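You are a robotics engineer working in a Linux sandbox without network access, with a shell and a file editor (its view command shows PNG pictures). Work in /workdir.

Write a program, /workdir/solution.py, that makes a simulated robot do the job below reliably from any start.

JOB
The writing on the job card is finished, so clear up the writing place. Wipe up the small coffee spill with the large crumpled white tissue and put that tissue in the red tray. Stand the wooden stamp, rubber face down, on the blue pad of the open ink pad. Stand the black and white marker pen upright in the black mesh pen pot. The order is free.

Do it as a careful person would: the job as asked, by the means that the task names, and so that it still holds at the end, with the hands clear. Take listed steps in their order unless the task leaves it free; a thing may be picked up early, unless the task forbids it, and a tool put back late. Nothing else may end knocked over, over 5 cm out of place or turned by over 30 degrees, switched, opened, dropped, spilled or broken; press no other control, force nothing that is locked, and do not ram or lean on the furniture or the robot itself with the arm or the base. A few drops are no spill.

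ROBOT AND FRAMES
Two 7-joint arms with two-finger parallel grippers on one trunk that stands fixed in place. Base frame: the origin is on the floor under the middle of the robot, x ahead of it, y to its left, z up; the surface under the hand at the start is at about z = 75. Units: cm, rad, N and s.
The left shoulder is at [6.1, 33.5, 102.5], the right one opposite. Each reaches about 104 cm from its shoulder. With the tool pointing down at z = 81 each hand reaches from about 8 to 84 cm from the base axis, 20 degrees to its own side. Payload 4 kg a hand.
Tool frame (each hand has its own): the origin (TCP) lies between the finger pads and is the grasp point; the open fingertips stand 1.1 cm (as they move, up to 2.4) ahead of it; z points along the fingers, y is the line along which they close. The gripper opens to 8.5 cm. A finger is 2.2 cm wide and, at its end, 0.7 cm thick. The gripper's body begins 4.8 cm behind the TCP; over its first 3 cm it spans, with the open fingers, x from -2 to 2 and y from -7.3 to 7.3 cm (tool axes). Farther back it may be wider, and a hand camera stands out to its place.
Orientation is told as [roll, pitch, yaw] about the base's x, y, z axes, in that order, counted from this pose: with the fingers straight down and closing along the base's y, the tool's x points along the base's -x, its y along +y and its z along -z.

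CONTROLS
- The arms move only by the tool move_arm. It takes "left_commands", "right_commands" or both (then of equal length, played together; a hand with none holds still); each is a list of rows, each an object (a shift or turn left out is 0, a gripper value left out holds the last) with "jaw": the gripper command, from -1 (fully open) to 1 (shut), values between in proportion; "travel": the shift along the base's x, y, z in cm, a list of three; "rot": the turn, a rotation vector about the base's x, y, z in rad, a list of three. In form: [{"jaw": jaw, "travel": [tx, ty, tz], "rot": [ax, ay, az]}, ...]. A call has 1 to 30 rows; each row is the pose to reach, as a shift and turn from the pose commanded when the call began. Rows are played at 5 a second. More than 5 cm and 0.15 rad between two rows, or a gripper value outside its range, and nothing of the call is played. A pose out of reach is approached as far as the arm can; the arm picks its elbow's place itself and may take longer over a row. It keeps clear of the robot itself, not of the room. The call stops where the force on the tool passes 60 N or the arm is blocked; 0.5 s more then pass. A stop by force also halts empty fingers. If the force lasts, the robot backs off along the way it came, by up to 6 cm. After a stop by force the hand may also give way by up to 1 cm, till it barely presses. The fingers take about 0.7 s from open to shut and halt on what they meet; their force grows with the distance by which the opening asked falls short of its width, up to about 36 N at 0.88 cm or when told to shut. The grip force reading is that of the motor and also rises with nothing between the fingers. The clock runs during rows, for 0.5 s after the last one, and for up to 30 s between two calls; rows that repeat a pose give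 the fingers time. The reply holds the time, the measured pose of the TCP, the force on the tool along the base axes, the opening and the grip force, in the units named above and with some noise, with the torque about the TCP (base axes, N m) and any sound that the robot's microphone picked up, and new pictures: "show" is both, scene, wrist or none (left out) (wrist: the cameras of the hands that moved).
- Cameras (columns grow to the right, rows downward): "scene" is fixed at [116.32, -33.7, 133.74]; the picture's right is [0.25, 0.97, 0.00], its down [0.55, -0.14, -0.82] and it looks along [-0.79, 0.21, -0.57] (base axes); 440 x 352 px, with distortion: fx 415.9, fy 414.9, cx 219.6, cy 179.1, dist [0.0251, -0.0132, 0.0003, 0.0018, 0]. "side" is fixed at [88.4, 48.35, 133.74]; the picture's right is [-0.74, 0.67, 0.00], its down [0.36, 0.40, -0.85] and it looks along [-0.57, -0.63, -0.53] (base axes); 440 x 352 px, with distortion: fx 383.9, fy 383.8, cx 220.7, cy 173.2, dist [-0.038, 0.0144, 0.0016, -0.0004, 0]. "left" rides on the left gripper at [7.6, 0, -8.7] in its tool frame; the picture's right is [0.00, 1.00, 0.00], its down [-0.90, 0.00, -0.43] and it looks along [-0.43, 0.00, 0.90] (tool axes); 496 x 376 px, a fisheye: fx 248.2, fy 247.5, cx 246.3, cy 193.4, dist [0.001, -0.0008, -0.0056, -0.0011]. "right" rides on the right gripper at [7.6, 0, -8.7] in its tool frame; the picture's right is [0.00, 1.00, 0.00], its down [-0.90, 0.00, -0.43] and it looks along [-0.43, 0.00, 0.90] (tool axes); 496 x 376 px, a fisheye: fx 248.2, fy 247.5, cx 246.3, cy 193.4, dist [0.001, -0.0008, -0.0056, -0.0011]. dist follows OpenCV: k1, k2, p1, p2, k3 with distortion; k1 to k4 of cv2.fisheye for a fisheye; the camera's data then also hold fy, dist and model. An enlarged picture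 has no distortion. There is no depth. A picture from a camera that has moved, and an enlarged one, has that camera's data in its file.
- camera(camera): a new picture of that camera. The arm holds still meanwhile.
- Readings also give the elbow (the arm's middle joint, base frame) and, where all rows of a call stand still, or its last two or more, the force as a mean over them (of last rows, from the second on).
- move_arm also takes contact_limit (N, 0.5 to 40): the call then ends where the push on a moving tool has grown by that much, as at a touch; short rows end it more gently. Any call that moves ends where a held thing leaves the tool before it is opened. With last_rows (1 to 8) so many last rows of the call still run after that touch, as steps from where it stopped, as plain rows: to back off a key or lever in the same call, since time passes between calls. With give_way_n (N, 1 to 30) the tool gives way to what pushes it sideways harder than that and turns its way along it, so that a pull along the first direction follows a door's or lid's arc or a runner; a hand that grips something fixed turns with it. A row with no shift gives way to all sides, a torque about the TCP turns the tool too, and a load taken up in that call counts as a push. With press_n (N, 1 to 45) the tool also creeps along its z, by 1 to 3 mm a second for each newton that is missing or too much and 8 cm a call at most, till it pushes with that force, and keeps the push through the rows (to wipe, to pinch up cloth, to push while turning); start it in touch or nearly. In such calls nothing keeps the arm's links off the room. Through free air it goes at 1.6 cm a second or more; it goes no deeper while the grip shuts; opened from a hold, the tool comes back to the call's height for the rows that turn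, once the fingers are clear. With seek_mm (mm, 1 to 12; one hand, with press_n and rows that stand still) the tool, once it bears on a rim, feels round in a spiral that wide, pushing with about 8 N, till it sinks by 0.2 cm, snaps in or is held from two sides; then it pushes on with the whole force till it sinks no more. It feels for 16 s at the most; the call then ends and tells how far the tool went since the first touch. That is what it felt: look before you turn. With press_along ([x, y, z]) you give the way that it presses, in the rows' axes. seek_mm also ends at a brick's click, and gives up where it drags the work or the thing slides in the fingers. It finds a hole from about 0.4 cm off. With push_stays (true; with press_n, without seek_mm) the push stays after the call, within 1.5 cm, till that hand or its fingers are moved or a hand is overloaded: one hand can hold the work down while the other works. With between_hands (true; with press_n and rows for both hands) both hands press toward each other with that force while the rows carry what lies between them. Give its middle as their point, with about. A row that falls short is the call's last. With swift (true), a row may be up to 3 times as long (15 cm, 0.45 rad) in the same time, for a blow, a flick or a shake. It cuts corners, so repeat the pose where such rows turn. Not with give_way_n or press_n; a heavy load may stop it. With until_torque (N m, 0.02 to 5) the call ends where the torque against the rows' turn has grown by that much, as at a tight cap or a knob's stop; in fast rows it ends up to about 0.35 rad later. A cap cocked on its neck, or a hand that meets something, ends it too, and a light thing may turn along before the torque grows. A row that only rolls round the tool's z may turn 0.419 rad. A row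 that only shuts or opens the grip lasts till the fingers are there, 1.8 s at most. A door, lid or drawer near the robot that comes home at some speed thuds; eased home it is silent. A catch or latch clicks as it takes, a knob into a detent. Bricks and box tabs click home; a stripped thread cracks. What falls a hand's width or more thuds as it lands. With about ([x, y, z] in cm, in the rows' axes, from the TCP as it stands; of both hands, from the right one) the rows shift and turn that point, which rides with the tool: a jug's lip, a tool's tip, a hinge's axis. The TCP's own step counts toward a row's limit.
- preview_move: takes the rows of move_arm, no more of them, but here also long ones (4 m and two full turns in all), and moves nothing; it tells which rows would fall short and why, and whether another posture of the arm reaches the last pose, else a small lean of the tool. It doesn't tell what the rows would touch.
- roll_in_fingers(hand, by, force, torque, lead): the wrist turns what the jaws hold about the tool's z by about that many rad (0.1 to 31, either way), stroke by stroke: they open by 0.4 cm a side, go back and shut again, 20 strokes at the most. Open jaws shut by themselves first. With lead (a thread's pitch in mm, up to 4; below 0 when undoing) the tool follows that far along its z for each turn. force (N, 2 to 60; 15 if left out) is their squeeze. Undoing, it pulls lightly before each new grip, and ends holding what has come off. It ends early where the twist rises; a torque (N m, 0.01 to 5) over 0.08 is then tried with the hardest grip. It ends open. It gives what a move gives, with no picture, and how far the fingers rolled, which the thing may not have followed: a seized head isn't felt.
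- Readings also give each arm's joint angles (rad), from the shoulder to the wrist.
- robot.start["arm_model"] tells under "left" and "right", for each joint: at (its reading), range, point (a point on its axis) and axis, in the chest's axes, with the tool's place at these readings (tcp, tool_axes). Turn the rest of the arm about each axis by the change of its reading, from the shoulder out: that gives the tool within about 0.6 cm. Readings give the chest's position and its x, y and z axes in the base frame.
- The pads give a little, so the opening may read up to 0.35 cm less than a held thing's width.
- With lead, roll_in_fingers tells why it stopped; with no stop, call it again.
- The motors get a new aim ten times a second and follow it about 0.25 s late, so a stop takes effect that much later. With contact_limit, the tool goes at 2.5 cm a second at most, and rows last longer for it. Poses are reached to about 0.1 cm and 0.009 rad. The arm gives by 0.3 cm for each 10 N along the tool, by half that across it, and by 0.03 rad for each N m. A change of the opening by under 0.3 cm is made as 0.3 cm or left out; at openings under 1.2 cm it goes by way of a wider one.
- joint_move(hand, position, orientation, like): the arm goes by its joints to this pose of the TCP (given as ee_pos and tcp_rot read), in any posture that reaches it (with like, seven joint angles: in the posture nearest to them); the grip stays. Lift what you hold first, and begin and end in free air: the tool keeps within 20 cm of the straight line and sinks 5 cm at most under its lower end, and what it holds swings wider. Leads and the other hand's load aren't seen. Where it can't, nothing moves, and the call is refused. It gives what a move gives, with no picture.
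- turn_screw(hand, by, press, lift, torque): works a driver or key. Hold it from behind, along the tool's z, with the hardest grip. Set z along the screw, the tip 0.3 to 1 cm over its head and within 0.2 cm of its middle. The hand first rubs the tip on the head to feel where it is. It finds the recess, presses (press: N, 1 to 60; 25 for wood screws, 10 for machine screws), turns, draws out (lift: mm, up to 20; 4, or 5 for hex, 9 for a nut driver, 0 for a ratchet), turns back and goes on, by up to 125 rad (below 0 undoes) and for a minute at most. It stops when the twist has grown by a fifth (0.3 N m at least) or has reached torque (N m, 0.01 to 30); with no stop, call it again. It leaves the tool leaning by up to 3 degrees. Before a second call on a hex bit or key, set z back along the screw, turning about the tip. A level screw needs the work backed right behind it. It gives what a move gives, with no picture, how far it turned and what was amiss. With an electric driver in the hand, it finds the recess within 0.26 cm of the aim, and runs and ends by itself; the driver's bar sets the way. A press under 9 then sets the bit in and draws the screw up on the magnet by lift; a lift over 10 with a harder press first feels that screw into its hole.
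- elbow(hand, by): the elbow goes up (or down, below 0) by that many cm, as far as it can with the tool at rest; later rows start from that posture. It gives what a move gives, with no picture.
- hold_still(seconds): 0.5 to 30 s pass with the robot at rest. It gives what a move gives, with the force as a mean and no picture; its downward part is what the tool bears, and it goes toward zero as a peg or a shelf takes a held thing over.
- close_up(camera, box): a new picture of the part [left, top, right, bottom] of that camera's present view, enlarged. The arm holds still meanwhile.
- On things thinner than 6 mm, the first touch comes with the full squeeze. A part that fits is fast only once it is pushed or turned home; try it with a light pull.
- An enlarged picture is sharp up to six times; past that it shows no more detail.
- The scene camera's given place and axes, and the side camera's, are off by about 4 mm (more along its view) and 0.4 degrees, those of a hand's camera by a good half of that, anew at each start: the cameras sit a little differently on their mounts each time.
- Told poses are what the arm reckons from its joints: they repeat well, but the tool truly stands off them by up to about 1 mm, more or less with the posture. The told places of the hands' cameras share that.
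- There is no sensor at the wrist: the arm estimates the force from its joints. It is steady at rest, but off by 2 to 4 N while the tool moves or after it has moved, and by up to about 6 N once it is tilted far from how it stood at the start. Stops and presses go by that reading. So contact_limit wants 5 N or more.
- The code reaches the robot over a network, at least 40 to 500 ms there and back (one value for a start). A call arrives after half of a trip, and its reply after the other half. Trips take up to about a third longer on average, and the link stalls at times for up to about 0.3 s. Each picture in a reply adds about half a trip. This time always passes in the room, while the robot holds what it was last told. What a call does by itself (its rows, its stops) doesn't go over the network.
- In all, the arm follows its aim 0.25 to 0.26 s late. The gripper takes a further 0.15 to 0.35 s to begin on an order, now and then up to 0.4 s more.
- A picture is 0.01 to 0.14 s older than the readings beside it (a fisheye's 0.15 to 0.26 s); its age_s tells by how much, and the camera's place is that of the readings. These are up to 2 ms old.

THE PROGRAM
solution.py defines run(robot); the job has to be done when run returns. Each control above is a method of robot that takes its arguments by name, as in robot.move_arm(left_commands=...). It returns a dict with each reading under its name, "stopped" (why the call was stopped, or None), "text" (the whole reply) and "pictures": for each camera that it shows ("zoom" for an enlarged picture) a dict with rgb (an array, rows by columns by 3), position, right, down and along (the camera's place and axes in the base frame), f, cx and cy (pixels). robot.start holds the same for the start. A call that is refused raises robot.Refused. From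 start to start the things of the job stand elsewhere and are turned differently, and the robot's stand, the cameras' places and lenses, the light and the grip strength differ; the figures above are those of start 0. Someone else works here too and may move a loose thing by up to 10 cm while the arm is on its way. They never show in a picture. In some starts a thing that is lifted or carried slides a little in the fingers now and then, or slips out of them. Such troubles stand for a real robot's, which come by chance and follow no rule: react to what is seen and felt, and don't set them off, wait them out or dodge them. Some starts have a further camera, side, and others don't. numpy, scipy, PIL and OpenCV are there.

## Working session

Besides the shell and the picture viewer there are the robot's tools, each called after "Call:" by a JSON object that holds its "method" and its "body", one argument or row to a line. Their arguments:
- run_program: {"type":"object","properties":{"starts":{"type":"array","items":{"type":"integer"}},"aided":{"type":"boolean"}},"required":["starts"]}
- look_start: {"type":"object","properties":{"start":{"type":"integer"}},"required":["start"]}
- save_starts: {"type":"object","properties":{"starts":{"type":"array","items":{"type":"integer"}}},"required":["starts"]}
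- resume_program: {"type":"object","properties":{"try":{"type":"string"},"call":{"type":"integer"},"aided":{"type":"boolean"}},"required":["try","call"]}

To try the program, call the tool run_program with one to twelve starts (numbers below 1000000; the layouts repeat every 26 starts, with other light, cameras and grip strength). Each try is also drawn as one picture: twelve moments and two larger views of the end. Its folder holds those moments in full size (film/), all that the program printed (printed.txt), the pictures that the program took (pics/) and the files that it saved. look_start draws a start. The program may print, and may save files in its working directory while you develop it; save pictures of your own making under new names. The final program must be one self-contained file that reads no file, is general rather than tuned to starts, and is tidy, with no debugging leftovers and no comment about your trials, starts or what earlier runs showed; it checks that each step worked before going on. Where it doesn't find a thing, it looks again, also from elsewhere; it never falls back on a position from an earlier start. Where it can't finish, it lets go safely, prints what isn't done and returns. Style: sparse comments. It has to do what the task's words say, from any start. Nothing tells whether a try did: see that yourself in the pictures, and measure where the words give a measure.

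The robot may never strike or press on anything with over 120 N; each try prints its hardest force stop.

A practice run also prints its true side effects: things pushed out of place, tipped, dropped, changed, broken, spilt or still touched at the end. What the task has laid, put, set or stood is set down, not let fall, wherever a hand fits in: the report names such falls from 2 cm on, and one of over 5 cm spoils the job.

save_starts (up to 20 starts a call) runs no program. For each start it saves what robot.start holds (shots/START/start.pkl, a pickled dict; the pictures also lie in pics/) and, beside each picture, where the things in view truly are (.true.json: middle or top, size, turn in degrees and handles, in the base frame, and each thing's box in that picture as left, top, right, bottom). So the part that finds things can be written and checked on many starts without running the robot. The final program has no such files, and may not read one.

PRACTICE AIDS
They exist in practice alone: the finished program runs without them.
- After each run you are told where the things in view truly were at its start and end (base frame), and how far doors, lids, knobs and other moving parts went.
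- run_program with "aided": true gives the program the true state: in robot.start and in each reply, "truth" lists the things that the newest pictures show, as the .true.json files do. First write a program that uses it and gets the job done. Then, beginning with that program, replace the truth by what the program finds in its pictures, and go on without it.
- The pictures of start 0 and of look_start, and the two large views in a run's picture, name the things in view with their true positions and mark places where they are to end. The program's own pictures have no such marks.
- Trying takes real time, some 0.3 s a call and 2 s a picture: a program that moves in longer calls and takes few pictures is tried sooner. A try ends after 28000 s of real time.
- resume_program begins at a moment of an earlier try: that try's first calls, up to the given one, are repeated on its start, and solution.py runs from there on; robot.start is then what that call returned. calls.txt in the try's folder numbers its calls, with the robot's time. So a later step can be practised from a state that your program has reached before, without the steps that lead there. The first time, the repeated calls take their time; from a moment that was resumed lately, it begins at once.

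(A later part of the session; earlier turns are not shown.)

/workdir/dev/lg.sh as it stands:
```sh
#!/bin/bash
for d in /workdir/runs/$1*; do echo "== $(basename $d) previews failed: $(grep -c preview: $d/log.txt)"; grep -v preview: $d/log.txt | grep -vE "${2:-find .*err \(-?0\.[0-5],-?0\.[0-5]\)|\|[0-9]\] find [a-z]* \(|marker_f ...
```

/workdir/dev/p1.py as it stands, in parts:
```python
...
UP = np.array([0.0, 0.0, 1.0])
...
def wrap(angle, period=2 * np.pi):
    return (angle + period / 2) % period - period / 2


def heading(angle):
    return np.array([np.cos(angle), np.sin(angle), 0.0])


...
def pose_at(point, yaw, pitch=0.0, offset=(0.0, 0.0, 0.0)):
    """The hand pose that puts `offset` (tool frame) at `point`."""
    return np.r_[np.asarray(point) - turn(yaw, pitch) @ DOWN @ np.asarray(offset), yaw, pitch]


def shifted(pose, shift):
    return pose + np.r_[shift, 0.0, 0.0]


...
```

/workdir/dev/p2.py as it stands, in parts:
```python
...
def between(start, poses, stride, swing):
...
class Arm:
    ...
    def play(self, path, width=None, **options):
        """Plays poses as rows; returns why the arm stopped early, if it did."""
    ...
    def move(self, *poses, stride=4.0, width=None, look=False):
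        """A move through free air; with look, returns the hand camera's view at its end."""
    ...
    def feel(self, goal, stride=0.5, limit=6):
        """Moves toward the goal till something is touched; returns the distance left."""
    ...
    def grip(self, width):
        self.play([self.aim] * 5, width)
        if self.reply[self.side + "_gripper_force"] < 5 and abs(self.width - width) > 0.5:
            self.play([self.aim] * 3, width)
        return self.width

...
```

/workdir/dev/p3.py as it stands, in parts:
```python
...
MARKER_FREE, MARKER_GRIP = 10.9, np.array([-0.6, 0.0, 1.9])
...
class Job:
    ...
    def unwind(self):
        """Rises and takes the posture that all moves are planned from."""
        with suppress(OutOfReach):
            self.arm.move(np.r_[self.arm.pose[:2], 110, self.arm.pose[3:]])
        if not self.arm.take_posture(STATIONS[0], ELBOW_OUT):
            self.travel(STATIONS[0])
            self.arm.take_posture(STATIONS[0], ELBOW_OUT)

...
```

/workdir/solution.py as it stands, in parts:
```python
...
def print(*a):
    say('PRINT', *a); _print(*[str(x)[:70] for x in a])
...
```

Call:
{"method": "run_program", "body": {
  "starts": [66,67,68,69,70,71],
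  "aided": true
}}

```text
start 66: the program ran to its end; ended at 207 s after 134 calls; force stops 0; side effects: stamp tipped; pen pot was pushed out of place; pen pot is still touched; stamp was dropped, not set down; used tissue was laid on the spill, not wiped over it; rubber stamp was let fall 11 cm into its place; picture: runs/029_start66/film.png
truly, at the start (base frame, cm): large crumpled tissue middle [55.1, 3.1, 76.3], its own corners [[60.7, 2.7, 77.1], [57.2, 1.9, 75.4], [50.2, 4.5, 75.0], [49.9, 4.5, 77.1]], 29% lying open; reject tray top [59.7, -28.8, 75.4], turned -35.0 degrees; rubber stamp middle [49.5, -1.5, 78.9], turned -59.0 degrees; ink pad top [35.7, -24.5, 76.4], turned -46.0 degrees; marker pen middle [45.0, 11.0, 75.9], turned 90.0 degrees; pen pot top [52.0, -46.1, 75.4], turned 53.0 degrees; pen pot middle [52.0, -46.1, 79.9], turned 53.0 degrees; flask cup middle [74.0, 25.0, 98.2], turned 90.0 degrees; packing carton right flap middle [62.3, -56.4, 86.3], turned to 5.0 degrees (shut -90.0, open 60.0); mug middle [69.0, 11.0, 79.7], turned -130.0 degrees; job card middle [45.0, 11.0, 75.0], turned -94.0 degrees; red reject tray middle [59.7, -28.8, 76.4], turned -35.0 degrees; vacuum flask middle [74.0, 25.0, 87.6], turned 90.0 degrees; white tub lid middle [75.0, -35.0, 82.9], turned 90.0 degrees; ink pad middle [38.3, -22.0, 75.8], turned -46.0 degrees; packing carton back flap middle [52.5, -70.6, 86.8], turned to 4.0 degrees (shut -90.0, open 60.0)
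truly, at the end (base frame, cm): large crumpled tissue middle [55.1, 3.1, 76.1], its own corners [[60.6, 2.6, 77.0], [57.2, 1.9, 75.4], [50.3, 4.6, 75.0], [49.9, 4.5, 76.1]], 29% lying open; reject tray top [59.7, -28.8, 75.4], turned -35.0 degrees; rubber stamp middle [41.2, -16.5, 76.8], turned -50.0 degrees; ink pad top [35.7, -24.5, 76.4], turned -46.0 degrees; marker pen middle [52.3, -45.4, 96.7], turned 89.0 degrees; pen pot top [52.3, -42.1, 91.6], turned 55.0 degrees; pen pot middle [52.3, -44.1, 95.6], turned 55.0 degrees; packing carton right flap middle [62.3, -56.4, 86.3], turned to 5.0 degrees (shut -90.0, open 60.0); packing carton back flap middle [52.5, -70.6, 86.8], turned to 4.0 degrees (shut -90.0, open 60.0); white tub lid middle [75.0, -35.0, 82.9], turned 90.0 degrees; red reject tray middle [59.7, -28.8, 76.4], turned -35.0 degrees; white parts tub middle [75.0, -35.0, 79.0], turned 90.0 degrees; packing carton front flap middle [73.7, -69.4, 86.7], turned to 6.0 degrees (shut -90.0, open 60.0); packing carton middle [63.0, -70.0, 78.1], turned 93.0 degrees; ink pad middle [38.3, -22.0, 75.8], turned -46.0 degrees; clear clip base middle [59.0, 55.1, 75.6], turned 78.0 degrees
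truly, parts that move: packing carton right flap turns from -90 (shut) to 60 (open) degrees: 5 at the start, 5 to 5 on the way, 5 at the end; packing carton back flap turns from -90 (shut) to 60 (open) degrees: 4 at the start, 4 to 4 on the way, 4 at the end; packing carton front flap turns from -90 (shut) to 60 (open) degrees: 6 at the start, 6 to 6 on the way, 6 at the end; packing carton left flap turns from -90 (shut) to 60 (open) degrees: 7 at the start, 7 to 7 on the way, 7 at the end
Setback: the held thing left the tool
Setback: no pose for the next step is in reach
Setback: no pose for the next step is in reach
Setback: no pose for the next step is in reach
Setback: no pose for the next step is in reach
Setback: the held thing left the tool
Not done: the stamp is not on the ink pad; the spill is not wiped up

start 67: the program ran to its end; ended at 164 s after 71 calls; force stops 0; side effects: none; picture: runs/029_start67/film.png
truly, at the start (base frame, cm): large crumpled tissue middle [55.1, 3.1, 76.3], its own corners [[60.7, 2.7, 77.1], [57.2, 1.9, 75.4], [50.2, 4.5, 75.0], [49.9, 4.5, 77.1]], 29% lying open; reject tray top [61.4, -29.8, 75.4], turned -49.0 degrees; rubber stamp middle [30.1, -23.8, 78.9], turned -126.0 degrees; ink pad top [33.4, -8.3, 76.4], turned 14.0 degrees; marker pen middle [45.0, 11.0, 75.9], turned 90.0 degrees; pen pot top [56.7, -50.2, 75.4], turned 98.0 degrees; pen pot middle [56.7, -50.2, 79.9], turned 98.0 degrees; packing carton right flap middle [62.3, -56.4, 86.3], turned to 5.0 degrees (shut -90.0, open 60.0); red reject tray middle [61.4, -29.8, 76.4], turned -49.0 degrees; white tub lid middle [75.0, -35.0, 82.9], turned 90.0 degrees; job card middle [45.0, 11.0, 75.0], turned -94.0 degrees; packing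 carton back flap middle [52.5, -70.6, 86.8], turned to 4.0 degrees (shut -90.0, open 60.0); flask cup middle [74.0, 25.0, 98.2], turned 90.0 degrees; white parts tub middle [75.0, -35.0, 79.0], turned 90.0 degrees; ink pad middle [32.6, -4.8, 75.8], turned 14.0 degrees; mug middle [69.0, 11.0, 79.7], turned -130.0 degrees
truly, at the end (base frame, cm): large crumpled tissue middle [55.1, 3.1, 76.3], its own corners [[60.7, 2.7, 77.1], [57.2, 1.9, 75.4], [50.2, 4.5, 75.0], [49.9, 4.6, 77.1]], 29% lying open; reject tray top [61.8, -29.5, 75.4], turned -51.0 degrees; rubber stamp middle [33.4, -8.2, 80.3], turned -163.0 degrees; ink pad top [33.4, -8.3, 76.4], turned 14.0 degrees; marker pen middle [56.2, -50.0, 82.1], turned -95.0 degrees; pen pot top [56.7, -50.2, 75.4], turned 98.0 degrees; packing carton right flap middle [62.3, -56.4, 86.3], turned to 5.0 degrees (shut -90.0, open 60.0); pen pot middle [56.7, -50.2, 79.9], turned 98.0 degrees; packing carton back flap middle [52.5, -70.6, 86.8], turned to 4.0 degrees (shut -90.0, open 60.0); packing carton front flap middle [73.7, -69.4, 86.7], turned to 6.0 degrees (shut -90.0, open 60.0); white tub lid middle [75.0, -35.0, 82.9], turned 90.0 degrees; packing carton middle [63.0, -70.0, 78.1], turned 93.0 degrees; red reject tray middle [61.8, -29.5, 76.4], turned -51.0 degrees; white parts tub middle [75.0, -35.0, 79.0], turned 90.0 degrees; packing carton left flap middle [63.7, -83.8, 86.3], turned to 7.0 degrees (shut -90.0, open 60.0); clear clip base middle [59.0, 55.1, 75.6], turned 78.0 degrees
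truly, parts that move: packing carton right flap turns from -90 (shut) to 60 (open) degrees: 5 at the start, 5 to 5 on the way, 5 at the end; packing carton back flap turns from -90 (shut) to 60 (open) degrees: 4 at the start, 4 to 4 on the way, 4 at the end; packing carton front flap turns from -90 (shut) to 60 (open) degrees: 6 at the start, 6 to 6 on the way, 6 at the end; packing carton left flap turns from -90 (shut) to 60 (open) degrees: 7 at the start, 7 to 7 on the way, 7 at the end
Setback: the held thing left the tool
Setback: the held thing left the tool
Not done: the spill is not wiped up

start 68: the program ran to its end; ended at 164 s after 82 calls; force stops 0; side effects: used tissue was laid on the spill, not wiped over it; picture: runs/029_start68/film.png
truly, at the start (base frame, cm): large crumpled tissue middle [55.1, 3.1, 76.3], its own corners [[60.7, 2.7, 77.1], [57.2, 1.9, 75.4], [50.2, 4.5, 75.0], [49.9, 4.6, 77.1]], 29% lying open; reject tray top [63.3, -21.1, 75.4], turned 5.0 degrees; rubber stamp middle [44.9, -0.6, 78.9], turned -143.0 degrees; ink pad top [36.4, -17.4, 76.4], turned -55.0 degrees; marker pen middle [45.0, 11.0, 75.9], turned 90.0 degrees; pen pot top [61.3, -41.9, 75.4], turned -146.0 degrees; job card middle [45.0, 11.0, 75.0], turned -94.0 degrees; flask cup middle [74.0, 25.0, 98.2], turned 90.0 degrees; pen pot middle [61.3, -41.9, 79.9], turned -146.0 degrees; ink pad middle [39.4, -15.3, 75.8], turned -55.0 degrees; red reject tray middle [63.3, -21.1, 76.4], turned 5.0 degrees; white tub lid middle [75.0, -35.0, 82.9], turned 90.0 degrees; mug middle [69.0, 11.0, 79.7], turned -130.0 degrees; packing carton right flap middle [62.3, -56.3, 86.3], turned to 5.0 degrees (shut -90.0, open 60.0); vacuum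 flask middle [74.0, 25.0, 87.6], turned 90.0 degrees; white parts tub middle [75.0, -35.0, 79.0], turned 90.0 degrees
truly, at the end (base frame, cm): large crumpled tissue middle [55.2, 3.4, 75.8], its own corners [[60.6, 3.2, 77.1], [57.7, 1.8, 75.4], [50.1, 4.7, 75.0], [50.0, 4.4, 75.9]], 28% lying open; reject tray top [63.3, -21.1, 75.4], turned 5.0 degrees; rubber stamp middle [52.9, -0.2, 78.9], turned -157.0 degrees; ink pad top [36.4, -17.4, 76.4], turned -55.0 degrees; marker pen middle [61.4, -41.6, 82.1], turned -91.0 degrees; pen pot top [61.3, -41.9, 75.4], turned -146.0 degrees; packing carton right flap middle [62.3, -56.3, 86.3], turned to 5.0 degrees (shut -90.0, open 60.0); pen pot middle [61.3, -41.9, 79.9], turned -146.0 degrees; white tub lid middle [75.0, -35.0, 82.9], turned 90.0 degrees; white parts tub middle [75.0, -35.0, 79.0], turned 90.0 degrees; red reject tray middle [63.3, -21.1, 76.4], turned 5.0 degrees; packing carton back flap middle [52.5, -70.5, 86.8], turned to 4.0 degrees (shut -90.0, open 60.0); packing carton front flap middle [73.7, -69.4, 86.7], turned to 6.0 degrees (shut -90.0, open 60.0); packing carton middle [63.0, -70.0, 78.1], turned 93.0 degrees; clear clip base middle [59.0, 55.1, 75.6], turned 78.0 degrees; clear clip base middle [59.2, 46.0, 75.6], turned -3.0 degrees
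truly, parts that move: packing carton right flap turns from -90 (shut) to 60 (open) degrees: 5 at the start, 5 to 5 on the way, 5 at the end; packing carton back flap turns from -90 (shut) to 60 (open) degrees: 4 at the start, 4 to 4 on the way, 4 at the end; packing carton front flap turns from -90 (shut) to 60 (open) degrees: 6 at the start, 6 to 6 on the way, 6 at the end
Setback: the held thing left the tool
Setback: the stamp is not in the fingers
Setback: stopped in row 4 (right hand): the held thing left the tool; the comma
Setback: the held thing left the tool
Not done: the stamp is not on the ink pad; the spill is not wiped up

start 69: the program ran to its end; ended at 164 s after 80 calls; force stops 0; side effects: none; picture: runs/029_start69/film.png
truly, at the start (base frame, cm): large crumpled tissue middle [60.1, 3.2, 76.3], its own corners [[65.7, 2.7, 77.1], [62.2, 1.9, 75.4], [55.2, 4.5, 75.0], [54.9, 4.6, 77.1]], 29% lying open; reject tray top [45.5, -30.3, 75.4], turned -43.0 degrees; rubber stamp middle [35.0, 1.7, 78.9], turned 65.0 degrees; ink pad top [43.6, -15.5, 76.4], turned 39.0 degrees; marker pen middle [50.0, 11.0, 75.9], turned 90.0 degrees; pen pot top [58.5, -42.5, 75.4], turned 7.0 degrees; job card middle [50.0, 11.0, 75.0], turned -94.0 degrees; red reject tray middle [45.5, -30.3, 76.4], turned -43.0 degrees; pen pot middle [58.5, -42.5, 79.9], turned 7.0 degrees; ink pad middle [41.3, -12.7, 75.8], turned 39.0 degrees; flask cup middle [79.0, 25.0, 98.2], turned 90.0 degrees; packing carton right flap middle [67.3, -56.3, 86.3], turned to 5.0 degrees (shut -90.0, open 60.0); mug middle [74.0, 11.0, 79.7], turned -130.0 degrees; vacuum flask middle [79.0, 25.0, 87.6], turned 90.0 degrees; white tub lid middle [80.0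, -35.0, 82.9], turned 90.0 degrees
truly, at the end (base frame, cm): large crumpled tissue middle [60.1, 3.1, 76.3], its own corners [[65.7, 2.7, 77.1], [62.2, 1.9, 75.4], [55.2, 4.5, 75.0], [54.9, 4.6, 77.1]], 29% lying open; reject tray top [45.5, -30.3, 75.4], turned -43.0 degrees; rubber stamp middle [44.1, -15.5, 80.3], turned 26.0 degrees; ink pad top [43.6, -15.5, 76.4], turned 39.0 degrees; marker pen middle [58.6, -41.9, 82.1], turned -96.0 degrees; pen pot top [58.5, -42.5, 75.4], turned 7.0 degrees; pen pot middle [58.5, -42.5, 79.9], turned 7.0 degrees; packing carton right flap middle [67.3, -56.3, 86.3], turned to 5.0 degrees (shut -90.0, open 60.0); white tub lid middle [80.0, -35.0, 82.9], turned 90.0 degrees; red reject tray middle [45.5, -30.3, 76.4], turned -43.0 degrees; packing carton back flap middle [57.5, -70.5, 86.8], turned to 4.0 degrees (shut -90.0, open 60.0); white parts tub middle [80.0, -35.0, 79.0], turned 90.0 degrees; packing carton front flap middle [78.7, -69.4, 86.7], turned to 6.0 degrees (shut -90.0, open 60.0); packing carton middle [68.0, -70.0, 78.1], turned 93.0 degrees; ink pad middle [41.3, -12.7, 75.8], turned 39.0 degrees; clear clip base middle [64.0, 55.1, 75.6], turned 78.0 degrees
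truly, parts that move: packing carton right flap turns from -90 (shut) to 60 (open) degrees: 5 at the start, 5 to 5 on the way, 5 at the end; packing carton back flap turns from -90 (shut) to 60 (open) degrees: 4 at the start, 4 to 4 on the way, 4 at the end; packing carton front flap turns from -90 (shut) to 60 (open) degrees: 6 at the start, 6 to 6 on the way, 6 at the end
Setback: the held thing left the tool
Setback: the held thing left the tool
Setback: stopped in row 1 (right hand): the held thing left the tool; the comma
Not done: the spill is not wiped up

start 70: the program ran to its end; ended at 219 s after 82 calls; force stops 0; side effects: marker on the floor; picture: runs/029_start70/film.png
truly, at the start (base frame, cm): large crumpled tissue middle [55.1, -1.9, 76.3], its own corners [[60.7, -2.3, 77.1], [57.2, -3.1, 75.4], [50.2, -0.5, 75.0], [49.9, -0.4, 77.1]], 29% lying open; reject tray top [57.1, -28.3, 75.4], turned 69.0 degrees; rubber stamp middle [35.0, 0.5, 78.9], turned -85.0 degrees; ink pad top [38.2, -22.9, 76.4], turned 43.0 degrees; marker pen middle [45.0, 6.0, 75.9], turned 90.0 degrees; pen pot top [39.9, -42.1, 75.4], turned 90.0 degrees; packing carton right flap middle [62.3, -61.3, 86.3], turned to 5.0 degrees (shut -90.0, open 60.0); pen pot middle [39.9, -42.1, 79.9], turned 90.0 degrees; flask cup middle [74.0, 20.0, 98.2], turned 90.0 degrees; white tub lid middle [75.0, -40.0, 82.9], turned 90.0 degrees; packing carton back flap middle [52.5, -75.5, 86.8], turned to 4.0 degrees (shut -90.0, open 60.0); job card middle [45.0, 6.0, 75.0], turned -94.0 degrees; red reject tray middle [57.1, -28.3, 76.4], turned 69.0 degrees; white parts tub middle [75.0, -40.0, 79.0], turned 90.0 degrees; vacuum flask middle [74.0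, 20.0, 87.6], turned 90.0 degrees; mug middle [69.0, 6.0, 79.7], turned -130.0 degrees
truly, at the end (base frame, cm): large crumpled tissue middle [55.1, -1.9, 76.3], its own corners [[60.7, -2.3, 77.1], [57.2, -3.1, 75.4], [50.2, -0.5, 75.0], [49.9, -0.4, 77.0]], 29% lying open; reject tray top [57.1, -28.3, 75.4], turned 69.0 degrees; rubber stamp middle [38.0, -22.8, 80.3], turned -136.0 degrees; ink pad top [38.2, -22.9, 76.4], turned 43.0 degrees; marker pen middle [13.7, -27.6, 1.0], turned -48.0 degrees; pen pot top [39.9, -42.1, 75.4], turned 90.0 degrees; ink pad middle [35.7, -20.3, 75.8], turned 43.0 degrees; pen pot middle [39.9, -42.1, 79.9], turned 90.0 degrees; red reject tray middle [57.1, -28.3, 76.4], turned 69.0 degrees; job card middle [45.0, 6.0, 75.0], turned -94.0 degrees; white tub lid middle [75.0, -40.0, 82.9], turned 90.0 degrees; clear clip base middle [59.0, 50.1, 75.6], turned 78.0 degrees; white parts tub middle [75.0, -40.0, 79.0], turned 90.0 degrees; clip thumb lever middle [57.7, 63.6, 75.8], turned to -0.0 degrees (shut 0.0, open 8.0); clear clip base middle [60.9, 48.5, 75.7], turned -86.0 degrees; clear clip base middle [59.2, 41.0, 75.6], turned -3.0 degrees
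truly, parts that move: packing carton right flap turns from -90 (shut) to 60 (open) degrees: 5 at the start, 5 to 5 on the way, 5 at the end; packing carton back flap turns from -90 (shut) to 60 (open) degrees: 4 at the start, 4 to 4 on the way, 4 at the end; packing carton front flap turns from -90 (shut) to 60 (open) degrees: 6 at the start, 6 to 6 on the way, 6 at the end; clip thumb lever turns from 0 (shut) to 8 (open) degrees: -0 at the start, -0 to -0 on the way, -0 at the end; clip thumb lever turns from 0 (shut) to 8 (open) degrees: -0 at the start, -0 to -0 on the way, -0 at the end; clip thumb lever turns from 0 (shut) to 8 (open) degrees: -0 at the start, -0 to -0 on the way, -0 at the end
Setback: the held thing left the tool
Setback: the held thing left the tool
Setback: the marker is not to be seen
Setback: the marker is not to be seen
Setback: the marker is not to be seen
Setback: the marker is not to be seen
Not done: the marker is not in the pen pot; the spill is not wiped up

start 71: the program ran to its end; ended at 203 s after 100 calls; force stops 0; side effects: stamp tipped; stamp was dropped, not set down; marker was dropped, not set down; rubber stamp was let fall 17 cm into its place; picture: runs/029_start71/film.png
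truly, at the start (base frame, cm): large crumpled tissue middle [55.1, 8.1, 76.3], its own corners [[60.7, 7.7, 77.1], [57.2, 6.9, 75.4], [50.2, 9.5, 75.0], [49.9, 9.6, 77.1]], 29% lying open; reject tray top [57.8, -30.0, 75.4], turned -136.0 degrees; rubber stamp middle [34.6, 7.8, 78.9], turned 50.0 degrees; ink pad top [31.8, -27.9, 76.4], turned 2.0 degrees; marker pen middle [45.0, 16.0, 75.9], turned 90.0 degrees; pen pot top [43.7, -41.8, 75.4], turned -5.0 degrees; packing carton right flap middle [62.3, -51.3, 86.3], turned to 5.0 degrees (shut -90.0, open 60.0); pen pot middle [43.7, -41.8, 79.9], turned -5.0 degrees; red reject tray middle [57.8, -30.0, 76.4], turned -136.0 degrees; white tub lid middle [75.0, -30.0, 82.9], turned 90.0 degrees; packing carton back flap middle [52.5, -65.5, 86.8], turned to 4.0 degrees (shut -90.0, open 60.0); job card middle [45.0, 16.0, 75.0], turned -94.0 degrees; ink pad middle [31.6, -24.3, 75.8], turned 2.0 degrees; white parts tub middle [75.0, -30.0, 79.0], turned 90.0 degrees; flask cup middle [74.0, 30.0, 98.2], turned 90.0 degrees; packing carton front flap middle [73.7, -64.4, 86.7], turned to 6.0 degrees (shut -90.0, open 60.0)
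truly, at the end (base frame, cm): large crumpled tissue middle [55.1, 8.2, 76.3], its own corners [[60.7, 7.7, 77.1], [57.2, 6.9, 75.4], [50.2, 9.5, 75.0], [49.9, 9.6, 77.1]], 29% lying open; reject tray top [57.8, -30.0, 75.4], turned -136.0 degrees; rubber stamp middle [29.4, -11.3, 77.3], turned -142.0 degrees; ink pad top [31.8, -27.9, 76.4], turned 2.0 degrees; marker pen middle [43.9, -41.2, 82.1], turned -95.0 degrees; pen pot top [43.7, -41.8, 75.4], turned -5.0 degrees; pen pot middle [43.7, -41.8, 79.9], turned -5.0 degrees; packing carton right flap middle [62.3, -51.3, 86.3], turned to 5.0 degrees (shut -90.0, open 60.0); packing carton back flap middle [52.5, -65.5, 86.8], turned to 4.0 degrees (shut -90.0, open 60.0); red reject tray middle [57.8, -30.0, 76.4], turned -136.0 degrees; ink pad middle [31.6, -24.3, 75.8], turned 2.0 degrees; white tub lid middle [75.0, -30.0, 82.9], turned 90.0 degrees; packing carton middle [63.0, -65.0, 78.1], turned 93.0 degrees; packing carton front flap middle [73.7, -64.4, 86.7], turned to 6.0 degrees (shut -90.0, open 60.0); white parts tub middle [75.0, -30.0, 79.0], turned 90.0 degrees; clear clip base middle [59.2, 51.0, 75.6], turned -3.0 degrees
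truly, parts that move: packing carton right flap turns from -90 (shut) to 60 (open) degrees: 5 at the start, 5 to 5 on the way, 5 at the end; packing carton back flap turns from -90 (shut) to 60 (open) degrees: 4 at the start, 4 to 4 on the way, 4 at the end; packing carton front flap turns from -90 (shut) to 60 (open) degrees: 6 at the start, 6 to 6 on the way, 6 at the end
Setback: the held thing left the tool
Setback: no pose for the next step is in reach
Setback: the arm fell short of its aim
Setback: the arm fell short of its aim
Setback: the arm fell short of its aim
Setback: the held thing left the tool
Setback: stopped in row 3 (right hand): the held thing left the tool; the comma
Not done: the stamp is not on the ink pad; the spill is not wiped up
```

```bash
cd /workdir/dev && X='\|[0-9]\] find|marker_first|find (pad|pot|tray).*err \(-?0\.[0-5],-?0\.[0-5]\)|None $'; for s in 66 68; do ./lg.sh 029_start$s "$X" 48; done
```

```text
== 029_start66 previews failed: 64
[30|7] plan 0.2 (49,-1,82)(-30,0) (35,-25,83)(-14,0)
[45|12] grip 0 -> 3.12 at (49.37,-1.16,81.56)
[47|14] plan 0.2 (35,-25,83)(-17,0)
[47|15] INJECT drop stamp [45.64, -12.3, 90.66] 0.0 [([41.2, -16.5, 76.8], 85, -50.0)]
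[47|15] PRINT Setback: the held thing left the tool
[59|18] find stamp (39.6,-17.5,76.6) y41 s0.78 side  err (-1.6,-1.0) -89d
[59|18] CHECK stamp_is_on_pad False {'centre': [41.2, -16.5, 76.8], 'tilt': 85, 'yaw': -50.0}
[59|34] PRINT Setback: no pose for the next step is in reach
[78|39] find stamp (39.2,-17.6,76.6) y41 s0.81 side  err (-2.0,-1.1) -89d
[78|55] PRINT Setback: no pose for the next step is in reach
[97|60] find stamp (39.2,-17.7,76.6) y41 s0.80 side  err (-2.0,-1.2) -89d
[97|76] PRINT Setback: no pose for the next step is in reach
[116|81] find stamp (39.3,-17.5,76.6) y41 s0.80 side  err (-1.9,-1.0) -89d
[116|97] PRINT Setback: no pose for the next step is in reach
[130|101] plan 0.9 (44,6,78)(-90,45) (52,-44,87)(-90,-45)
[134|102] find marker (45.0,11.3,75.9) y90 s0.75   err (-0.0,0.3) 0d
[137|103] find marker (45.0,11.1,75.9) y90 s0.74   err (0.0,0.1) 0d
[144|106] grip 0 -> 1.68 at (45.07,5.97,77.63)
[145|108] plan 0.9 (52,-44,87)(-90,-45)
[145|109] INJECT drop marker [46.31, -2.78, 104.58] 0.0 [([46.6, 0.0, 75.8], 36, 86.0)]
[145|109] PRINT Setback: the held thing left the tool
[159|111] CHECK marker_is_in_pot False {'centre': [46.6, 0.0, 75.8], 'tilt': 36, 'yaw': 86.0}
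[163|112] find marker (47.2,9.0,75.9) y267 s0.67   err (0.6,9.0) 1d
[163|113] plan 1.0 (47,4,78)(-93,45) (52,-44,87)(-90,-45)
[167|114] find marker (47.5,8.7,75.9) y264 s0.66   err (0.9,8.7) -2d
[169|115] find marker (47.4,8.7,75.9) y266 s0.65   err (0.8,8.7) -0d
[176|118] grip 0 -> 1.96 at (47.01,3.70,77.67)
[177|120] plan 1.0 (52,-44,87)(-90,-45)
[184|121] held marker w 1.96 foot (52.2,-45.4,87.9) tilt 19 T [52.1, -41.9, 102.8] tilt 89 foot [96.1, 109.6]
[184|121] find pot (52.2,-45.4,75.4) y0 s0.60   err (0.2,0.7)
[184|122] plan 0.7 (52,-44,88)(-90,-26)
[188|123] held marker w 1.96 foot (52.2,-41.5,87.2) tilt 0 T [52.2, -43.0, 102.5] tilt 74 foot [95.7, 109.3]
[199|126] grip 4.0 -> 3.83 at (52.18,-44.26,85.28)
[201|127]   TRUTH moved pot (52.2,-45.7,80.1) -> (52.2,-42.4,86.3) tilt 2 tcp [52.16, -41.12, 91.57]
[204|128]   TRUTH moved pot (52.2,-42.4,86.3) -> (52.3,-44.1,95.7) tilt 28 tcp [52.22, -45.65, 100.98]
[204|128]   TRUTH moved marker (52.3,-43.0,87.9) -> (52.3,-45.4,96.8) tilt 45 tcp [52.22, -45.65, 100.98]
[204|128] CHECK marker_is_in_pot True {'centre': [52.3, -45.4, 96.8], 'tilt': 45, 'yaw': 89.0}
[206|129] CHECK marker_is_in_pot True {'centre': [52.3, -45.4, 96.8], 'tilt': 45, 'yaw': 89.0}
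[207|130] PRINT Not done: the stamp is not on the ink pad; the spill is not wiped up
== 029_start68 previews failed: 2
[14|7] plan 0.7 (44,-1,82)(-30,0) (36,-18,83)(-123,0)
[26|12] grip 0 -> 3.12 at (44.74,-0.74,81.55)
[28|14] plan 0.6 (36,-18,83)(-121,0)
[28|15] INJECT drop stamp [43.43, -3.43, 90.55] 0.0 [([50.4, -1.2, 77.3], 107, 18.0)]
[28|15] PRINT Setback: the held thing left the tool
[38|18] CHECK stamp_is_on_pad False {'centre': [50.4, -1.2, 77.3], 'tilt': 107, 'yaw': 18.0}
[41|19] find stamp (51.2,-1.0,81.4) y26 s0.59   err (0.8,0.2) 8d
[41|20] plan 0.6 (51,-1,82)(-30,0) (36,-17,83)(-111,0)
[44|21] find stamp (52.4,-0.4,76.6) y203 s0.60 end  err (2.0,0.8) 5d
[44|22] plan 34.1 (53,-0,78)(-157,-20) (36,-16,83)(-234,89)
[50|23] find stamp (52.5,-0.2,76.6) y197 s0.80 end  err (2.1,1.0) -1d
[51|24] find stamp (51.0,-0.9,81.4) y17 s0.76   err (0.6,0.3) -1d
[56|27] grip 0 -> 0.0 at (50.95,-0.82,81.54)
[56|27] PRINT Setback: the stamp is not in the fingers
[61|30] CHECK stamp_is_on_pad False {'centre': [50.4, -1.2, 77.3], 'tilt': 107, 'yaw': 18.0}
[64|31] find stamp (48.0,-1.6,76.6) y17 s0.69 end  err (-2.4,-0.4) -1d
[64|32] plan 0.9 (47,-2,78)(-163,45) (37,-18,83)(-236,-64)
[69|33] find stamp (51.3,-0.8,81.4) y16 s0.69   err (0.9,0.4) -2d
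[69|34] plan 0.5 (51,-1,82)(-30,0) (37,-17,83)(-101,0)
[75|35] find stamp (52.3,-0.5,76.6) y199 s0.61 end  err (1.9,0.7) 1d
[75|37] plan 33.9 (53,-0,78)(-161,-20) (36,-16,83)(-236,89)
[80|38] find stamp (52.7,-0.2,76.6) y197 s0.80 end  err (2.3,1.0) -1d
[82|39] find stamp (52.6,-0.2,76.6) y197 s0.83 end  err (2.2,1.0) -1d
[88|42] grip 0 -> 3.17 at (52.85,-0.12,77.86)
[90|45] plan 84.9 (37,-18,83)(-56,89)
[92|46]   stop: stopped in row 4 (right hand): the held thing left the tool; the commanded pose  [52.8, 0.0, 90.41] [-0.3, -2.1, 0
[92|46] PRINT Setback: stopped in row 4 (right hand): the held thing left the tool; the commanded pose is now the measured one
[97|49] CHECK stamp_is_on_pad False {'centre': [52.9, -0.2, 78.9], 'tilt': 0, 'yaw': -157.0}
[97|50] plan 1.4 (44,6,78)(-90,45) (61,-40,87)(-90,-45)
[101|51] find marker (44.7,11.2,75.9) y90 s0.77   err (-0.3,0.2) 0d
[103|52] find marker (44.8,11.1,75.9) y90 s0.77   err (-0.2,0.1) 0d
[109|55] grip 0 -> 1.69 at (44.80,6.02,77.66)
[110|57] plan 0.9 (61,-40,87)(-90,-45)
[110|58] INJECT drop marker [44.63, 6.02, 101.63] 0.0 [([44.7, 10.8, 75.9], 0, 88.0)]
[110|58] PRINT Setback: the held thing left the tool
[122|60] CHECK marker_is_in_pot False {'centre': [44.7, 10.8, 75.9], 'tilt': 0, 'yaw': 88.0}
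[126|61] find marker (44.2,11.0,75.9) y86 s0.76   err (-0.5,0.2) -2d
[126|62] plan 1.3 (44,6,78)(-94,45) (61,-40,87)(-90,-45)
[130|63] find marker (44.4,10.8,75.9) y88 s0.77   err (-0.3,0.0) 0d
[132|64] find marker (44.3,10.9,75.9) y87 s0.77   err (-0.4,0.1) -1d
[138|67] grip 0 -> 1.69 at (44.14,5.94,77.64)
[139|69] plan 1.0 (61,-40,87)(-90,-45)
[146|70] held marker w 1.69 foot (61.2,-37.6,87.5) tilt 0 T [61.2, -37.8, 94.2] tilt 90 foot [87.4, 100.9]
[157|74] grip 4.0 -> 3.95 at (61.25,-39.90,87.11)
[161|76] CHECK marker_is_in_pot True {'centre': [61.4, -41.6, 82.1], 'tilt': 90, 'yaw': -91.0}
[163|77] CHECK marker_is_in_pot True {'centre': [61.4, -41.6, 82.1], 'tilt': 90, 'yaw': -91.0}
[164|78] PRINT Not done: the stamp is not on the ink pad; the spill is not wiped up
```

View /workdir/runs/029_start66/film.png

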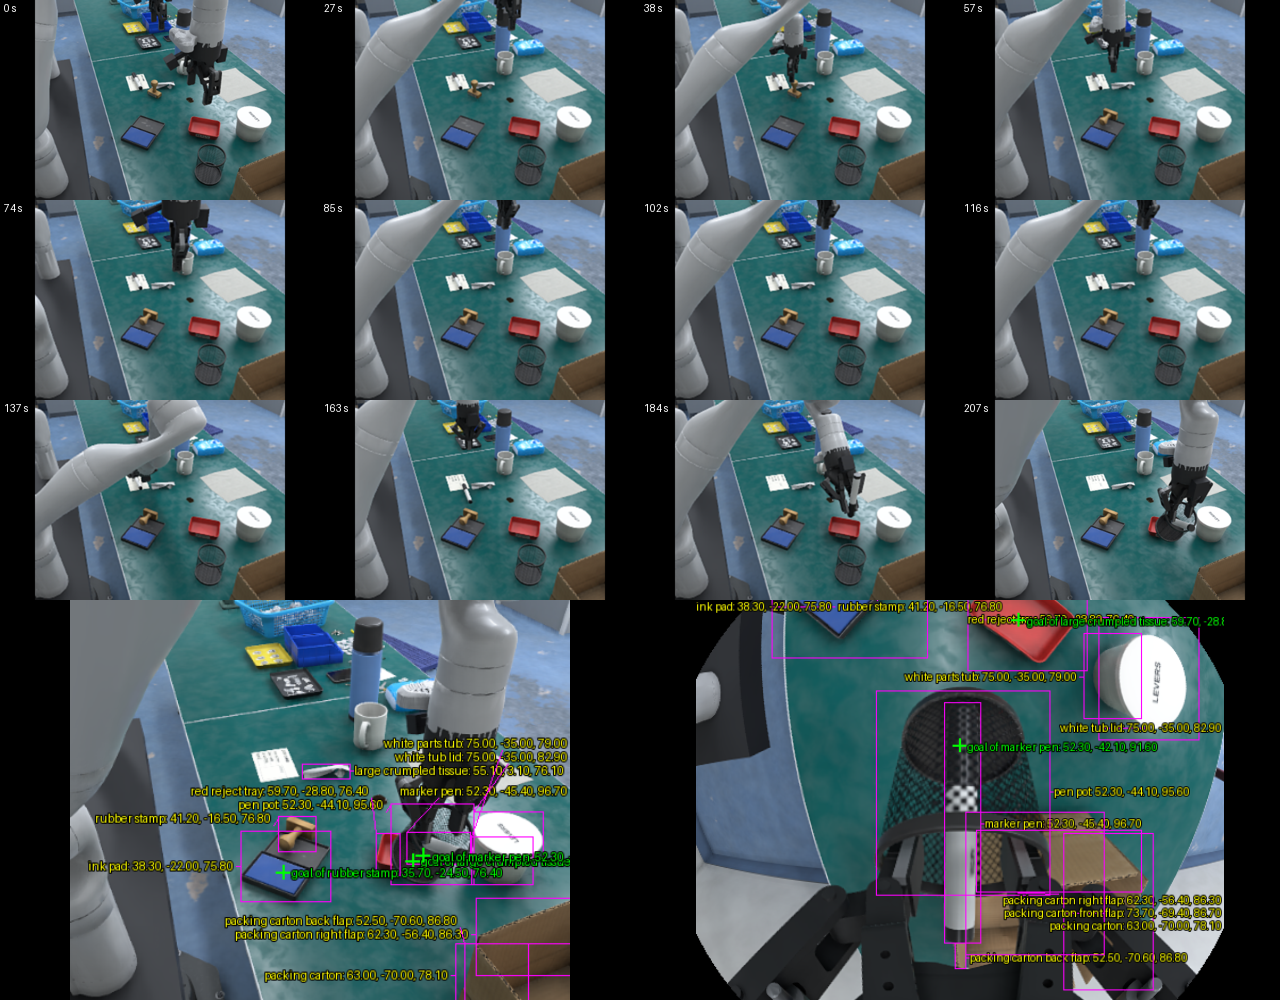

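```bash
cd /workdir/dev && cat > e7.py <<'EOF'

def where(reply, name):
    for t in reply.get("truth", []):
        if t["name"] == name and "centre" in t: return t

def run(robot):
    job = Job(robot); arm = job.arm
    left = Arm(robot, "left"); left.move(np.r_[left.pose[:2], 112, 0, 0], np.array([38, 52, 112, 0.9, 0]))
    job.unwind()
    out = []
    for mode in ("middle", "stamp", "middle", "corner", "corner"):
        name = "rubber stamp" if mode == "stamp" else "marker pen"
        arm.move(np.array([42, 0, 108, -np.pi / 2, 0]), width=5, look=True)
        t = where(arm.reply, name) or where(robot.start, name)
        c, yaw = np.array(t["centre"]), wrap(np.radians(t["yaw"]), np.pi) % np.pi - np.pi
        if mode == "stamp": pose = np.r_[c[:2], 81.5, -np.pi / 2, 0]
        elif mode == "middle": pose = pose_at(c, yaw, 0, (0, 0, 1.7))
        else: pose = pose_at(c + 4.15 * heading(yaw), yaw, np.pi / 4, MARKER_GRIP)
        arm.move(shifted(pose, 11 * UP), shifted(pose, 3 * UP), stride=3, width=5.5); arm.feel(pose); w = arm.grip(0)
        log = [mode, w]
        for k, (shift, stride) in enumerate((((0, 0, 3), 1), ((0, 0, 18), 3), ((3, -20, 18), 3), ((0, 0, 18), 3), ((0, 0, 3), 3))):
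            stop = arm.play(between(arm.pose, [shifted(pose, np.array(shift))], stride, 0.1), **({"show": "wrist"} if k in (1, 4) else {}))
            if stop: log.append(f"SLIP at leg {k} z+{arm.pose[2] - pose[2]:.0f}"); break
            t = where(arm.reply, name)
            if k in (1, 4) and t: log.append((np.round(np.array(t["centre"]) - c - (arm.pose - pose)[:3], 1).tolist(), t["tilt"]))
        else:
            arm.feel(shifted(pose, -0.3 * UP))
        arm.grip(5.5); arm.move(np.r_[arm.pose[:2], 100, arm.pose[3:]], stride=3)
        print(*log)
EOF
cat p1.py p2.py p3.py e7.py > ../solution.py; for s in 69 71; do grep -B3 -A0 "left the tool; the commanded pose  " ../runs/029_start$s/log.txt | cut -c1-140;  awk -F'|' '{print $1}' ../runs/029_start$s/moves.txt | awk '$(NF-1)>1.6 && $(NF-1)<1.85 && $NF>10 {print $NF}' | head -1; done
```

```text
[102|48] find marker (51.6,-3.7,75.9) y88 s0.67   err (-0.1,0.0) -0d
[108|51] grip 0 -> 1.68 at (51.50,-8.06,77.93)
[110|53] plan 0.2 (58,-40,87)(-90,-65)
[111|54]   stop: stopped in row 1 (right hand): the held thing left the tool; the commanded pose  [51.43, -8.01, 81.67] [1.3, 1.2, -1.4] 0.0
43.8
[142|70] find marker (44.8,16.0,75.9) y92 s0.82   err (-0.2,0.1) -0d
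[144|71] find marker (44.9,15.9,75.9) y90 s0.84   err (-0.1,0.0) -2d
[150|74] grip 0 -> 1.68 at (44.95,10.89,77.64)
[152|75]   stop: stopped in row 3 (right hand): the held thing left the tool; the commanded pose  [45.03, 10.89, 80.61] [-0.3, -1.0, -3.7] 0
21.1
```

Call:
{"method": "run_program", "body": {
  "starts": [52,62,58],
  "aided": true
}}

```text
start 52: the program ran to its end; ended at 149 s after 60 calls; force stops 0; side effects: none; picture: runs/030_start52/film.png
truly, at the start (base frame, cm): large crumpled tissue middle [60.1, 3.2, 76.3], its own corners [[65.7, 2.7, 77.1], [62.2, 1.9, 75.4], [55.2, 4.5, 75.0], [54.9, 4.6, 77.1]], 29% lying open; reject tray top [64.0, -39.2, 75.4], turned 0.0 degrees; rubber stamp middle [37.5, 11.5, 78.9], turned 76.0 degrees; ink pad top [50.3, -18.5, 76.4], turned 100.0 degrees; marker pen middle [50.0, 11.0, 75.9], turned 90.0 degrees; pen pot top [49.4, -41.0, 75.4], turned 133.0 degrees; pen pot middle [49.4, -41.0, 79.9], turned 133.0 degrees; packing carton right flap middle [67.3, -56.3, 86.3], turned to 5.0 degrees (shut -90.0, open 60.0); red reject tray middle [64.0, -39.2, 76.4], turned 0.0 degrees; white tub lid middle [80.0, -35.0, 82.9], turned 90.0 degrees; packing carton back flap middle [57.5, -70.5, 86.8], turned to 4.0 degrees (shut -90.0, open 60.0); white parts tub middle [80.0, -35.0, 79.0], turned 90.0 degrees; job card middle [50.0, 11.0, 75.0], turned -94.0 degrees; ink pad middle [46.7, -19.1, 75.8], turned 100.0 degrees; flask cup middle [79.0, 25.0, 98.2], turned 90.0 degrees; packing carton front flap middle [78.7, -69.4, 86.7], turned to 6.0 degrees (shut -90.0, open 60.0)
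truly, at the end (base frame, cm): large crumpled tissue middle [60.1, 3.2, 76.3], its own corners [[65.7, 2.8, 77.1], [62.2, 1.9, 75.4], [55.2, 4.5, 75.0], [54.8, 4.6, 77.1]], 28% lying open; reject tray top [64.0, -39.2, 75.4], turned 0.0 degrees; rubber stamp middle [37.5, 12.1, 78.9], turned 81.0 degrees; ink pad top [50.3, -18.5, 76.4], turned 100.0 degrees; marker pen middle [50.4, 10.6, 75.9], turned 90.0 degrees; pen pot top [49.4, -41.0, 75.4], turned 133.0 degrees; job card middle [50.0, 11.0, 75.0], turned -94.0 degrees; mug middle [74.0, 11.0, 79.7], turned -130.0 degrees; flask cup middle [79.0, 25.0, 98.2], turned 90.0 degrees; ink pad middle [46.7, -19.1, 75.8], turned 100.0 degrees; vacuum flask middle [79.0, 25.0, 87.6], turned 90.0 degrees; clear clip base middle [64.0, 55.1, 75.6], turned 78.0 degrees; clear clip base middle [64.2, 46.0, 75.6], turned -3.0 degrees
truly, parts that move: packing carton right flap turns from -90 (shut) to 60 (open) degrees: 5 at the start, 5 to 5 on the way, 5 at the end; packing carton back flap turns from -90 (shut) to 60 (open) degrees: 4 at the start, 4 to 4 on the way, 4 at the end; packing carton front flap turns from -90 (shut) to 60 (open) degrees: 6 at the start, 6 to 6 on the way, 6 at the end
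middle 1.63 ([0.1, -0.0, 0.1], 1) ([0.1, -0.1, 0.1], 1)
stamp 3.12 ([0.1, 0.0, 0.0], 2) ([0.0, 0.6, 2.1], 1)
middle 1.63 ([0.1, 0.0, -0.1], 1) ([0.2, 0.0, -0.1], 1)
corner 1.67 ([0.1, 0.0, -0.0], 1) ([0.1, 0.0, 0.1], 1)
corner 1.67 SLIP at leg 0 z+3

start 62: the program ran to its end; ended at 127 s after 57 calls; force stops 0; side effects: used tissue was laid on the spill, not wiped over it; picture: runs/030_start62/film.png
truly, at the start (base frame, cm): large crumpled tissue middle [55.1, 3.1, 76.3], its own corners [[60.7, 2.7, 77.1], [57.2, 1.9, 75.4], [50.2, 4.5, 75.0], [49.9, 4.6, 77.1]], 29% lying open; reject tray top [55.1, -34.5, 75.4], turned -101.0 degrees; rubber stamp middle [32.5, -25.1, 78.9], turned 126.0 degrees; ink pad top [41.2, -8.3, 76.4], turned -119.0 degrees; marker pen middle [45.0, 11.0, 75.9], turned 90.0 degrees; pen pot top [43.4, -52.5, 75.4], turned 19.0 degrees; packing carton right flap middle [62.3, -56.3, 86.3], turned to 5.0 degrees (shut -90.0, open 60.0); red reject tray middle [55.1, -34.5, 76.4], turned -101.0 degrees; pen pot middle [43.4, -52.5, 79.9], turned 19.0 degrees; white tub lid middle [75.0, -35.0, 82.9], turned 90.0 degrees; flask cup middle [74.0, 25.0, 98.2], turned 90.0 degrees; mug middle [69.0, 11.0, 79.7], turned -130.0 degrees; white parts tub middle [75.0, -35.0, 79.0], turned 90.0 degrees; packing carton back flap middle [52.5, -70.5, 86.8], turned to 4.0 degrees (shut -90.0, open 60.0); ink pad middle [44.4, -10.1, 75.8], turned -119.0 degrees; job card middle [45.0, 11.0, 75.0], turned -94.0 degrees
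truly, at the end (base frame, cm): large crumpled tissue middle [55.1, 3.1, 76.2], its own corners [[60.6, 2.7, 77.1], [57.2, 1.9, 75.4], [50.2, 4.6, 75.0], [49.9, 4.6, 76.5]], 28% lying open; reject tray top [55.1, -34.5, 75.4], turned -101.0 degrees; rubber stamp middle [32.5, -25.1, 78.9], turned 126.0 degrees; ink pad top [41.2, -8.4, 76.4], turned -119.0 degrees; marker pen middle [43.8, 2.6, 75.9], turned -70.0 degrees; pen pot top [43.4, -52.5, 75.4], turned 19.0 degrees; job card middle [45.0, 11.0, 75.0], turned -94.0 degrees; ink pad middle [44.4, -10.1, 75.8], turned -119.0 degrees; mug middle [69.0, 11.0, 79.7], turned -130.0 degrees; flask cup middle [74.0, 25.0, 98.2], turned 90.0 degrees; vacuum flask middle [74.0, 25.0, 87.6], turned 90.0 degrees; clear clip base middle [59.0, 55.1, 75.6], turned 78.0 degrees; clear clip base middle [59.2, 46.0, 75.6], turned -3.0 degrees; clear clip base middle [60.9, 53.5, 75.7], turned -86.0 degrees; clear clip base middle [61.1, 50.1, 75.7], turned -21.0 degrees; clear clip base middle [59.6, 43.1, 75.7], turned 179.0 degrees
truly, parts that move: packing carton right flap turns from -90 (shut) to 60 (open) degrees: 5 at the start, 5 to 5 on the way, 5 at the end; packing carton back flap turns from -90 (shut) to 60 (open) degrees: 4 at the start, 4 to 4 on the way, 4 at the end; packing carton front flap turns from -90 (shut) to 60 (open) degrees: 6 at the start, 6 to 6 on the way, 6 at the end
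middle 1.63 ([0.1, 0.1, 0.1], 1) ([0.2, 0.1, -0.1], 1)
stamp 3.17 ([0.0, -0.1, -0.1], 0) ([0.1, -0.0, 0.0], 0)
middle 1.63 ([0.1, -0.1, 0.1], 1) ([0.1, -0.0, 0.1], 1)
corner 1.68 SLIP at leg 1 z+13
corner 1.68 SLIP at leg 1 z+18

start 58: the program ran to its end; ended at 142 s after 63 calls; force stops 0; side effects: stamp tipped; stamp on the floor; picture: runs/030_start58/film.png
truly, at the start (base frame, cm): large crumpled tissue middle [50.1, 3.1, 76.3], its own corners [[55.7, 2.7, 77.1], [52.2, 1.9, 75.4], [45.2, 4.5, 75.0], [44.9, 4.5, 77.1]], 29% lying open; reject tray top [54.1, -36.7, 75.4], turned 31.0 degrees; rubber stamp middle [28.1, -7.3, 78.9], turned 114.0 degrees; ink pad top [41.0, -14.5, 76.4], turned -36.0 degrees; marker pen middle [40.0, 11.0, 75.9], turned 90.0 degrees; pen pot top [27.8, -44.5, 75.4], turned -18.0 degrees; packing carton right flap middle [57.3, -56.4, 86.3], turned to 5.0 degrees (shut -90.0, open 60.0); flask cup middle [69.0, 25.0, 98.2], turned 90.0 degrees; packing carton back flap middle [47.5, -70.6, 86.8], turned to 4.0 degrees (shut -90.0, open 60.0); mug middle [64.0, 11.0, 79.7], turned -130.0 degrees; red reject tray middle [54.1, -36.7, 76.4], turned 31.0 degrees; pen pot middle [27.8, -44.5, 79.9], turned -18.0 degrees; vacuum flask middle [69.0, 25.0, 87.6], turned 90.0 degrees; white tub lid middle [70.0, -35.0, 82.9], turned 90.0 degrees; packing carton front flap middle [68.7, -69.4, 86.7], turned to 6.0 degrees (shut -90.0, open 60.0); job card middle [40.0, 11.0, 75.0], turned -94.0 degrees
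truly, at the end (base frame, cm): large crumpled tissue middle [50.1, 3.1, 76.3], its own corners [[55.7, 2.9, 77.1], [52.3, 1.9, 75.3], [45.2, 4.5, 75.0], [44.8, 4.4, 77.1]], 28% lying open; reject tray top [54.1, -36.7, 75.4], turned 31.0 degrees; rubber stamp middle [43.4, -10.4, 2.3], turned -47.0 degrees; ink pad top [41.0, -14.5, 76.4], turned -36.0 degrees; marker pen middle [40.5, 11.1, 75.9], turned 91.0 degrees; pen pot top [27.8, -44.5, 75.4], turned -18.0 degrees; job card middle [40.0, 11.0, 75.0], turned -94.0 degrees; ink pad middle [43.1, -11.6, 75.8], turned -36.0 degrees; mug middle [64.0, 11.0, 79.7], turned -130.0 degrees; flask cup middle [69.0, 25.0, 98.2], turned 90.0 degrees; vacuum flask middle [69.0, 25.0, 87.6], turned 90.0 degrees; clear clip base middle [54.0, 55.1, 75.6], turned 78.0 degrees; clear clip base middle [54.2, 45.9, 75.6], turned -3.0 degrees; clear clip base middle [55.9, 53.4, 75.7], turned -86.0 degrees; clear clip base middle [56.1, 50.1, 75.7], turned -21.0 degrees; clear clip base middle [54.6, 43.1, 75.7], turned 179.0 degrees
truly, parts that move: packing carton right flap turns from -90 (shut) to 60 (open) degrees: 5 at the start, 5 to 5 on the way, 5 at the end; packing carton back flap turns from -90 (shut) to 60 (open) degrees: 4 at the start, 4 to 4 on the way, 4 at the end; packing carton front flap turns from -90 (shut) to 60 (open) degrees: 6 at the start, 6 to 6 on the way, 6 at the end
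middle 1.64 ([0.1, 0.0, 0.0], 1) ([0.1, 0.1, 0.1], 1)
stamp 3.12 ([0.2, -0.1, 0.0], 5) SLIP at leg 3 z+18
middle 1.64 ([0.2, 0.0, -0.2], 0) ([0.1, 0.0, -0.1], 0)
corner 1.68 ([0.2, 0.1, -0.3], 4) ([0.0, 0.0, -0.2], 4)
corner 1.68 ([0.1, -0.0, 0.0], 1) ([0.0, 0.0, 0.1], 1)
```

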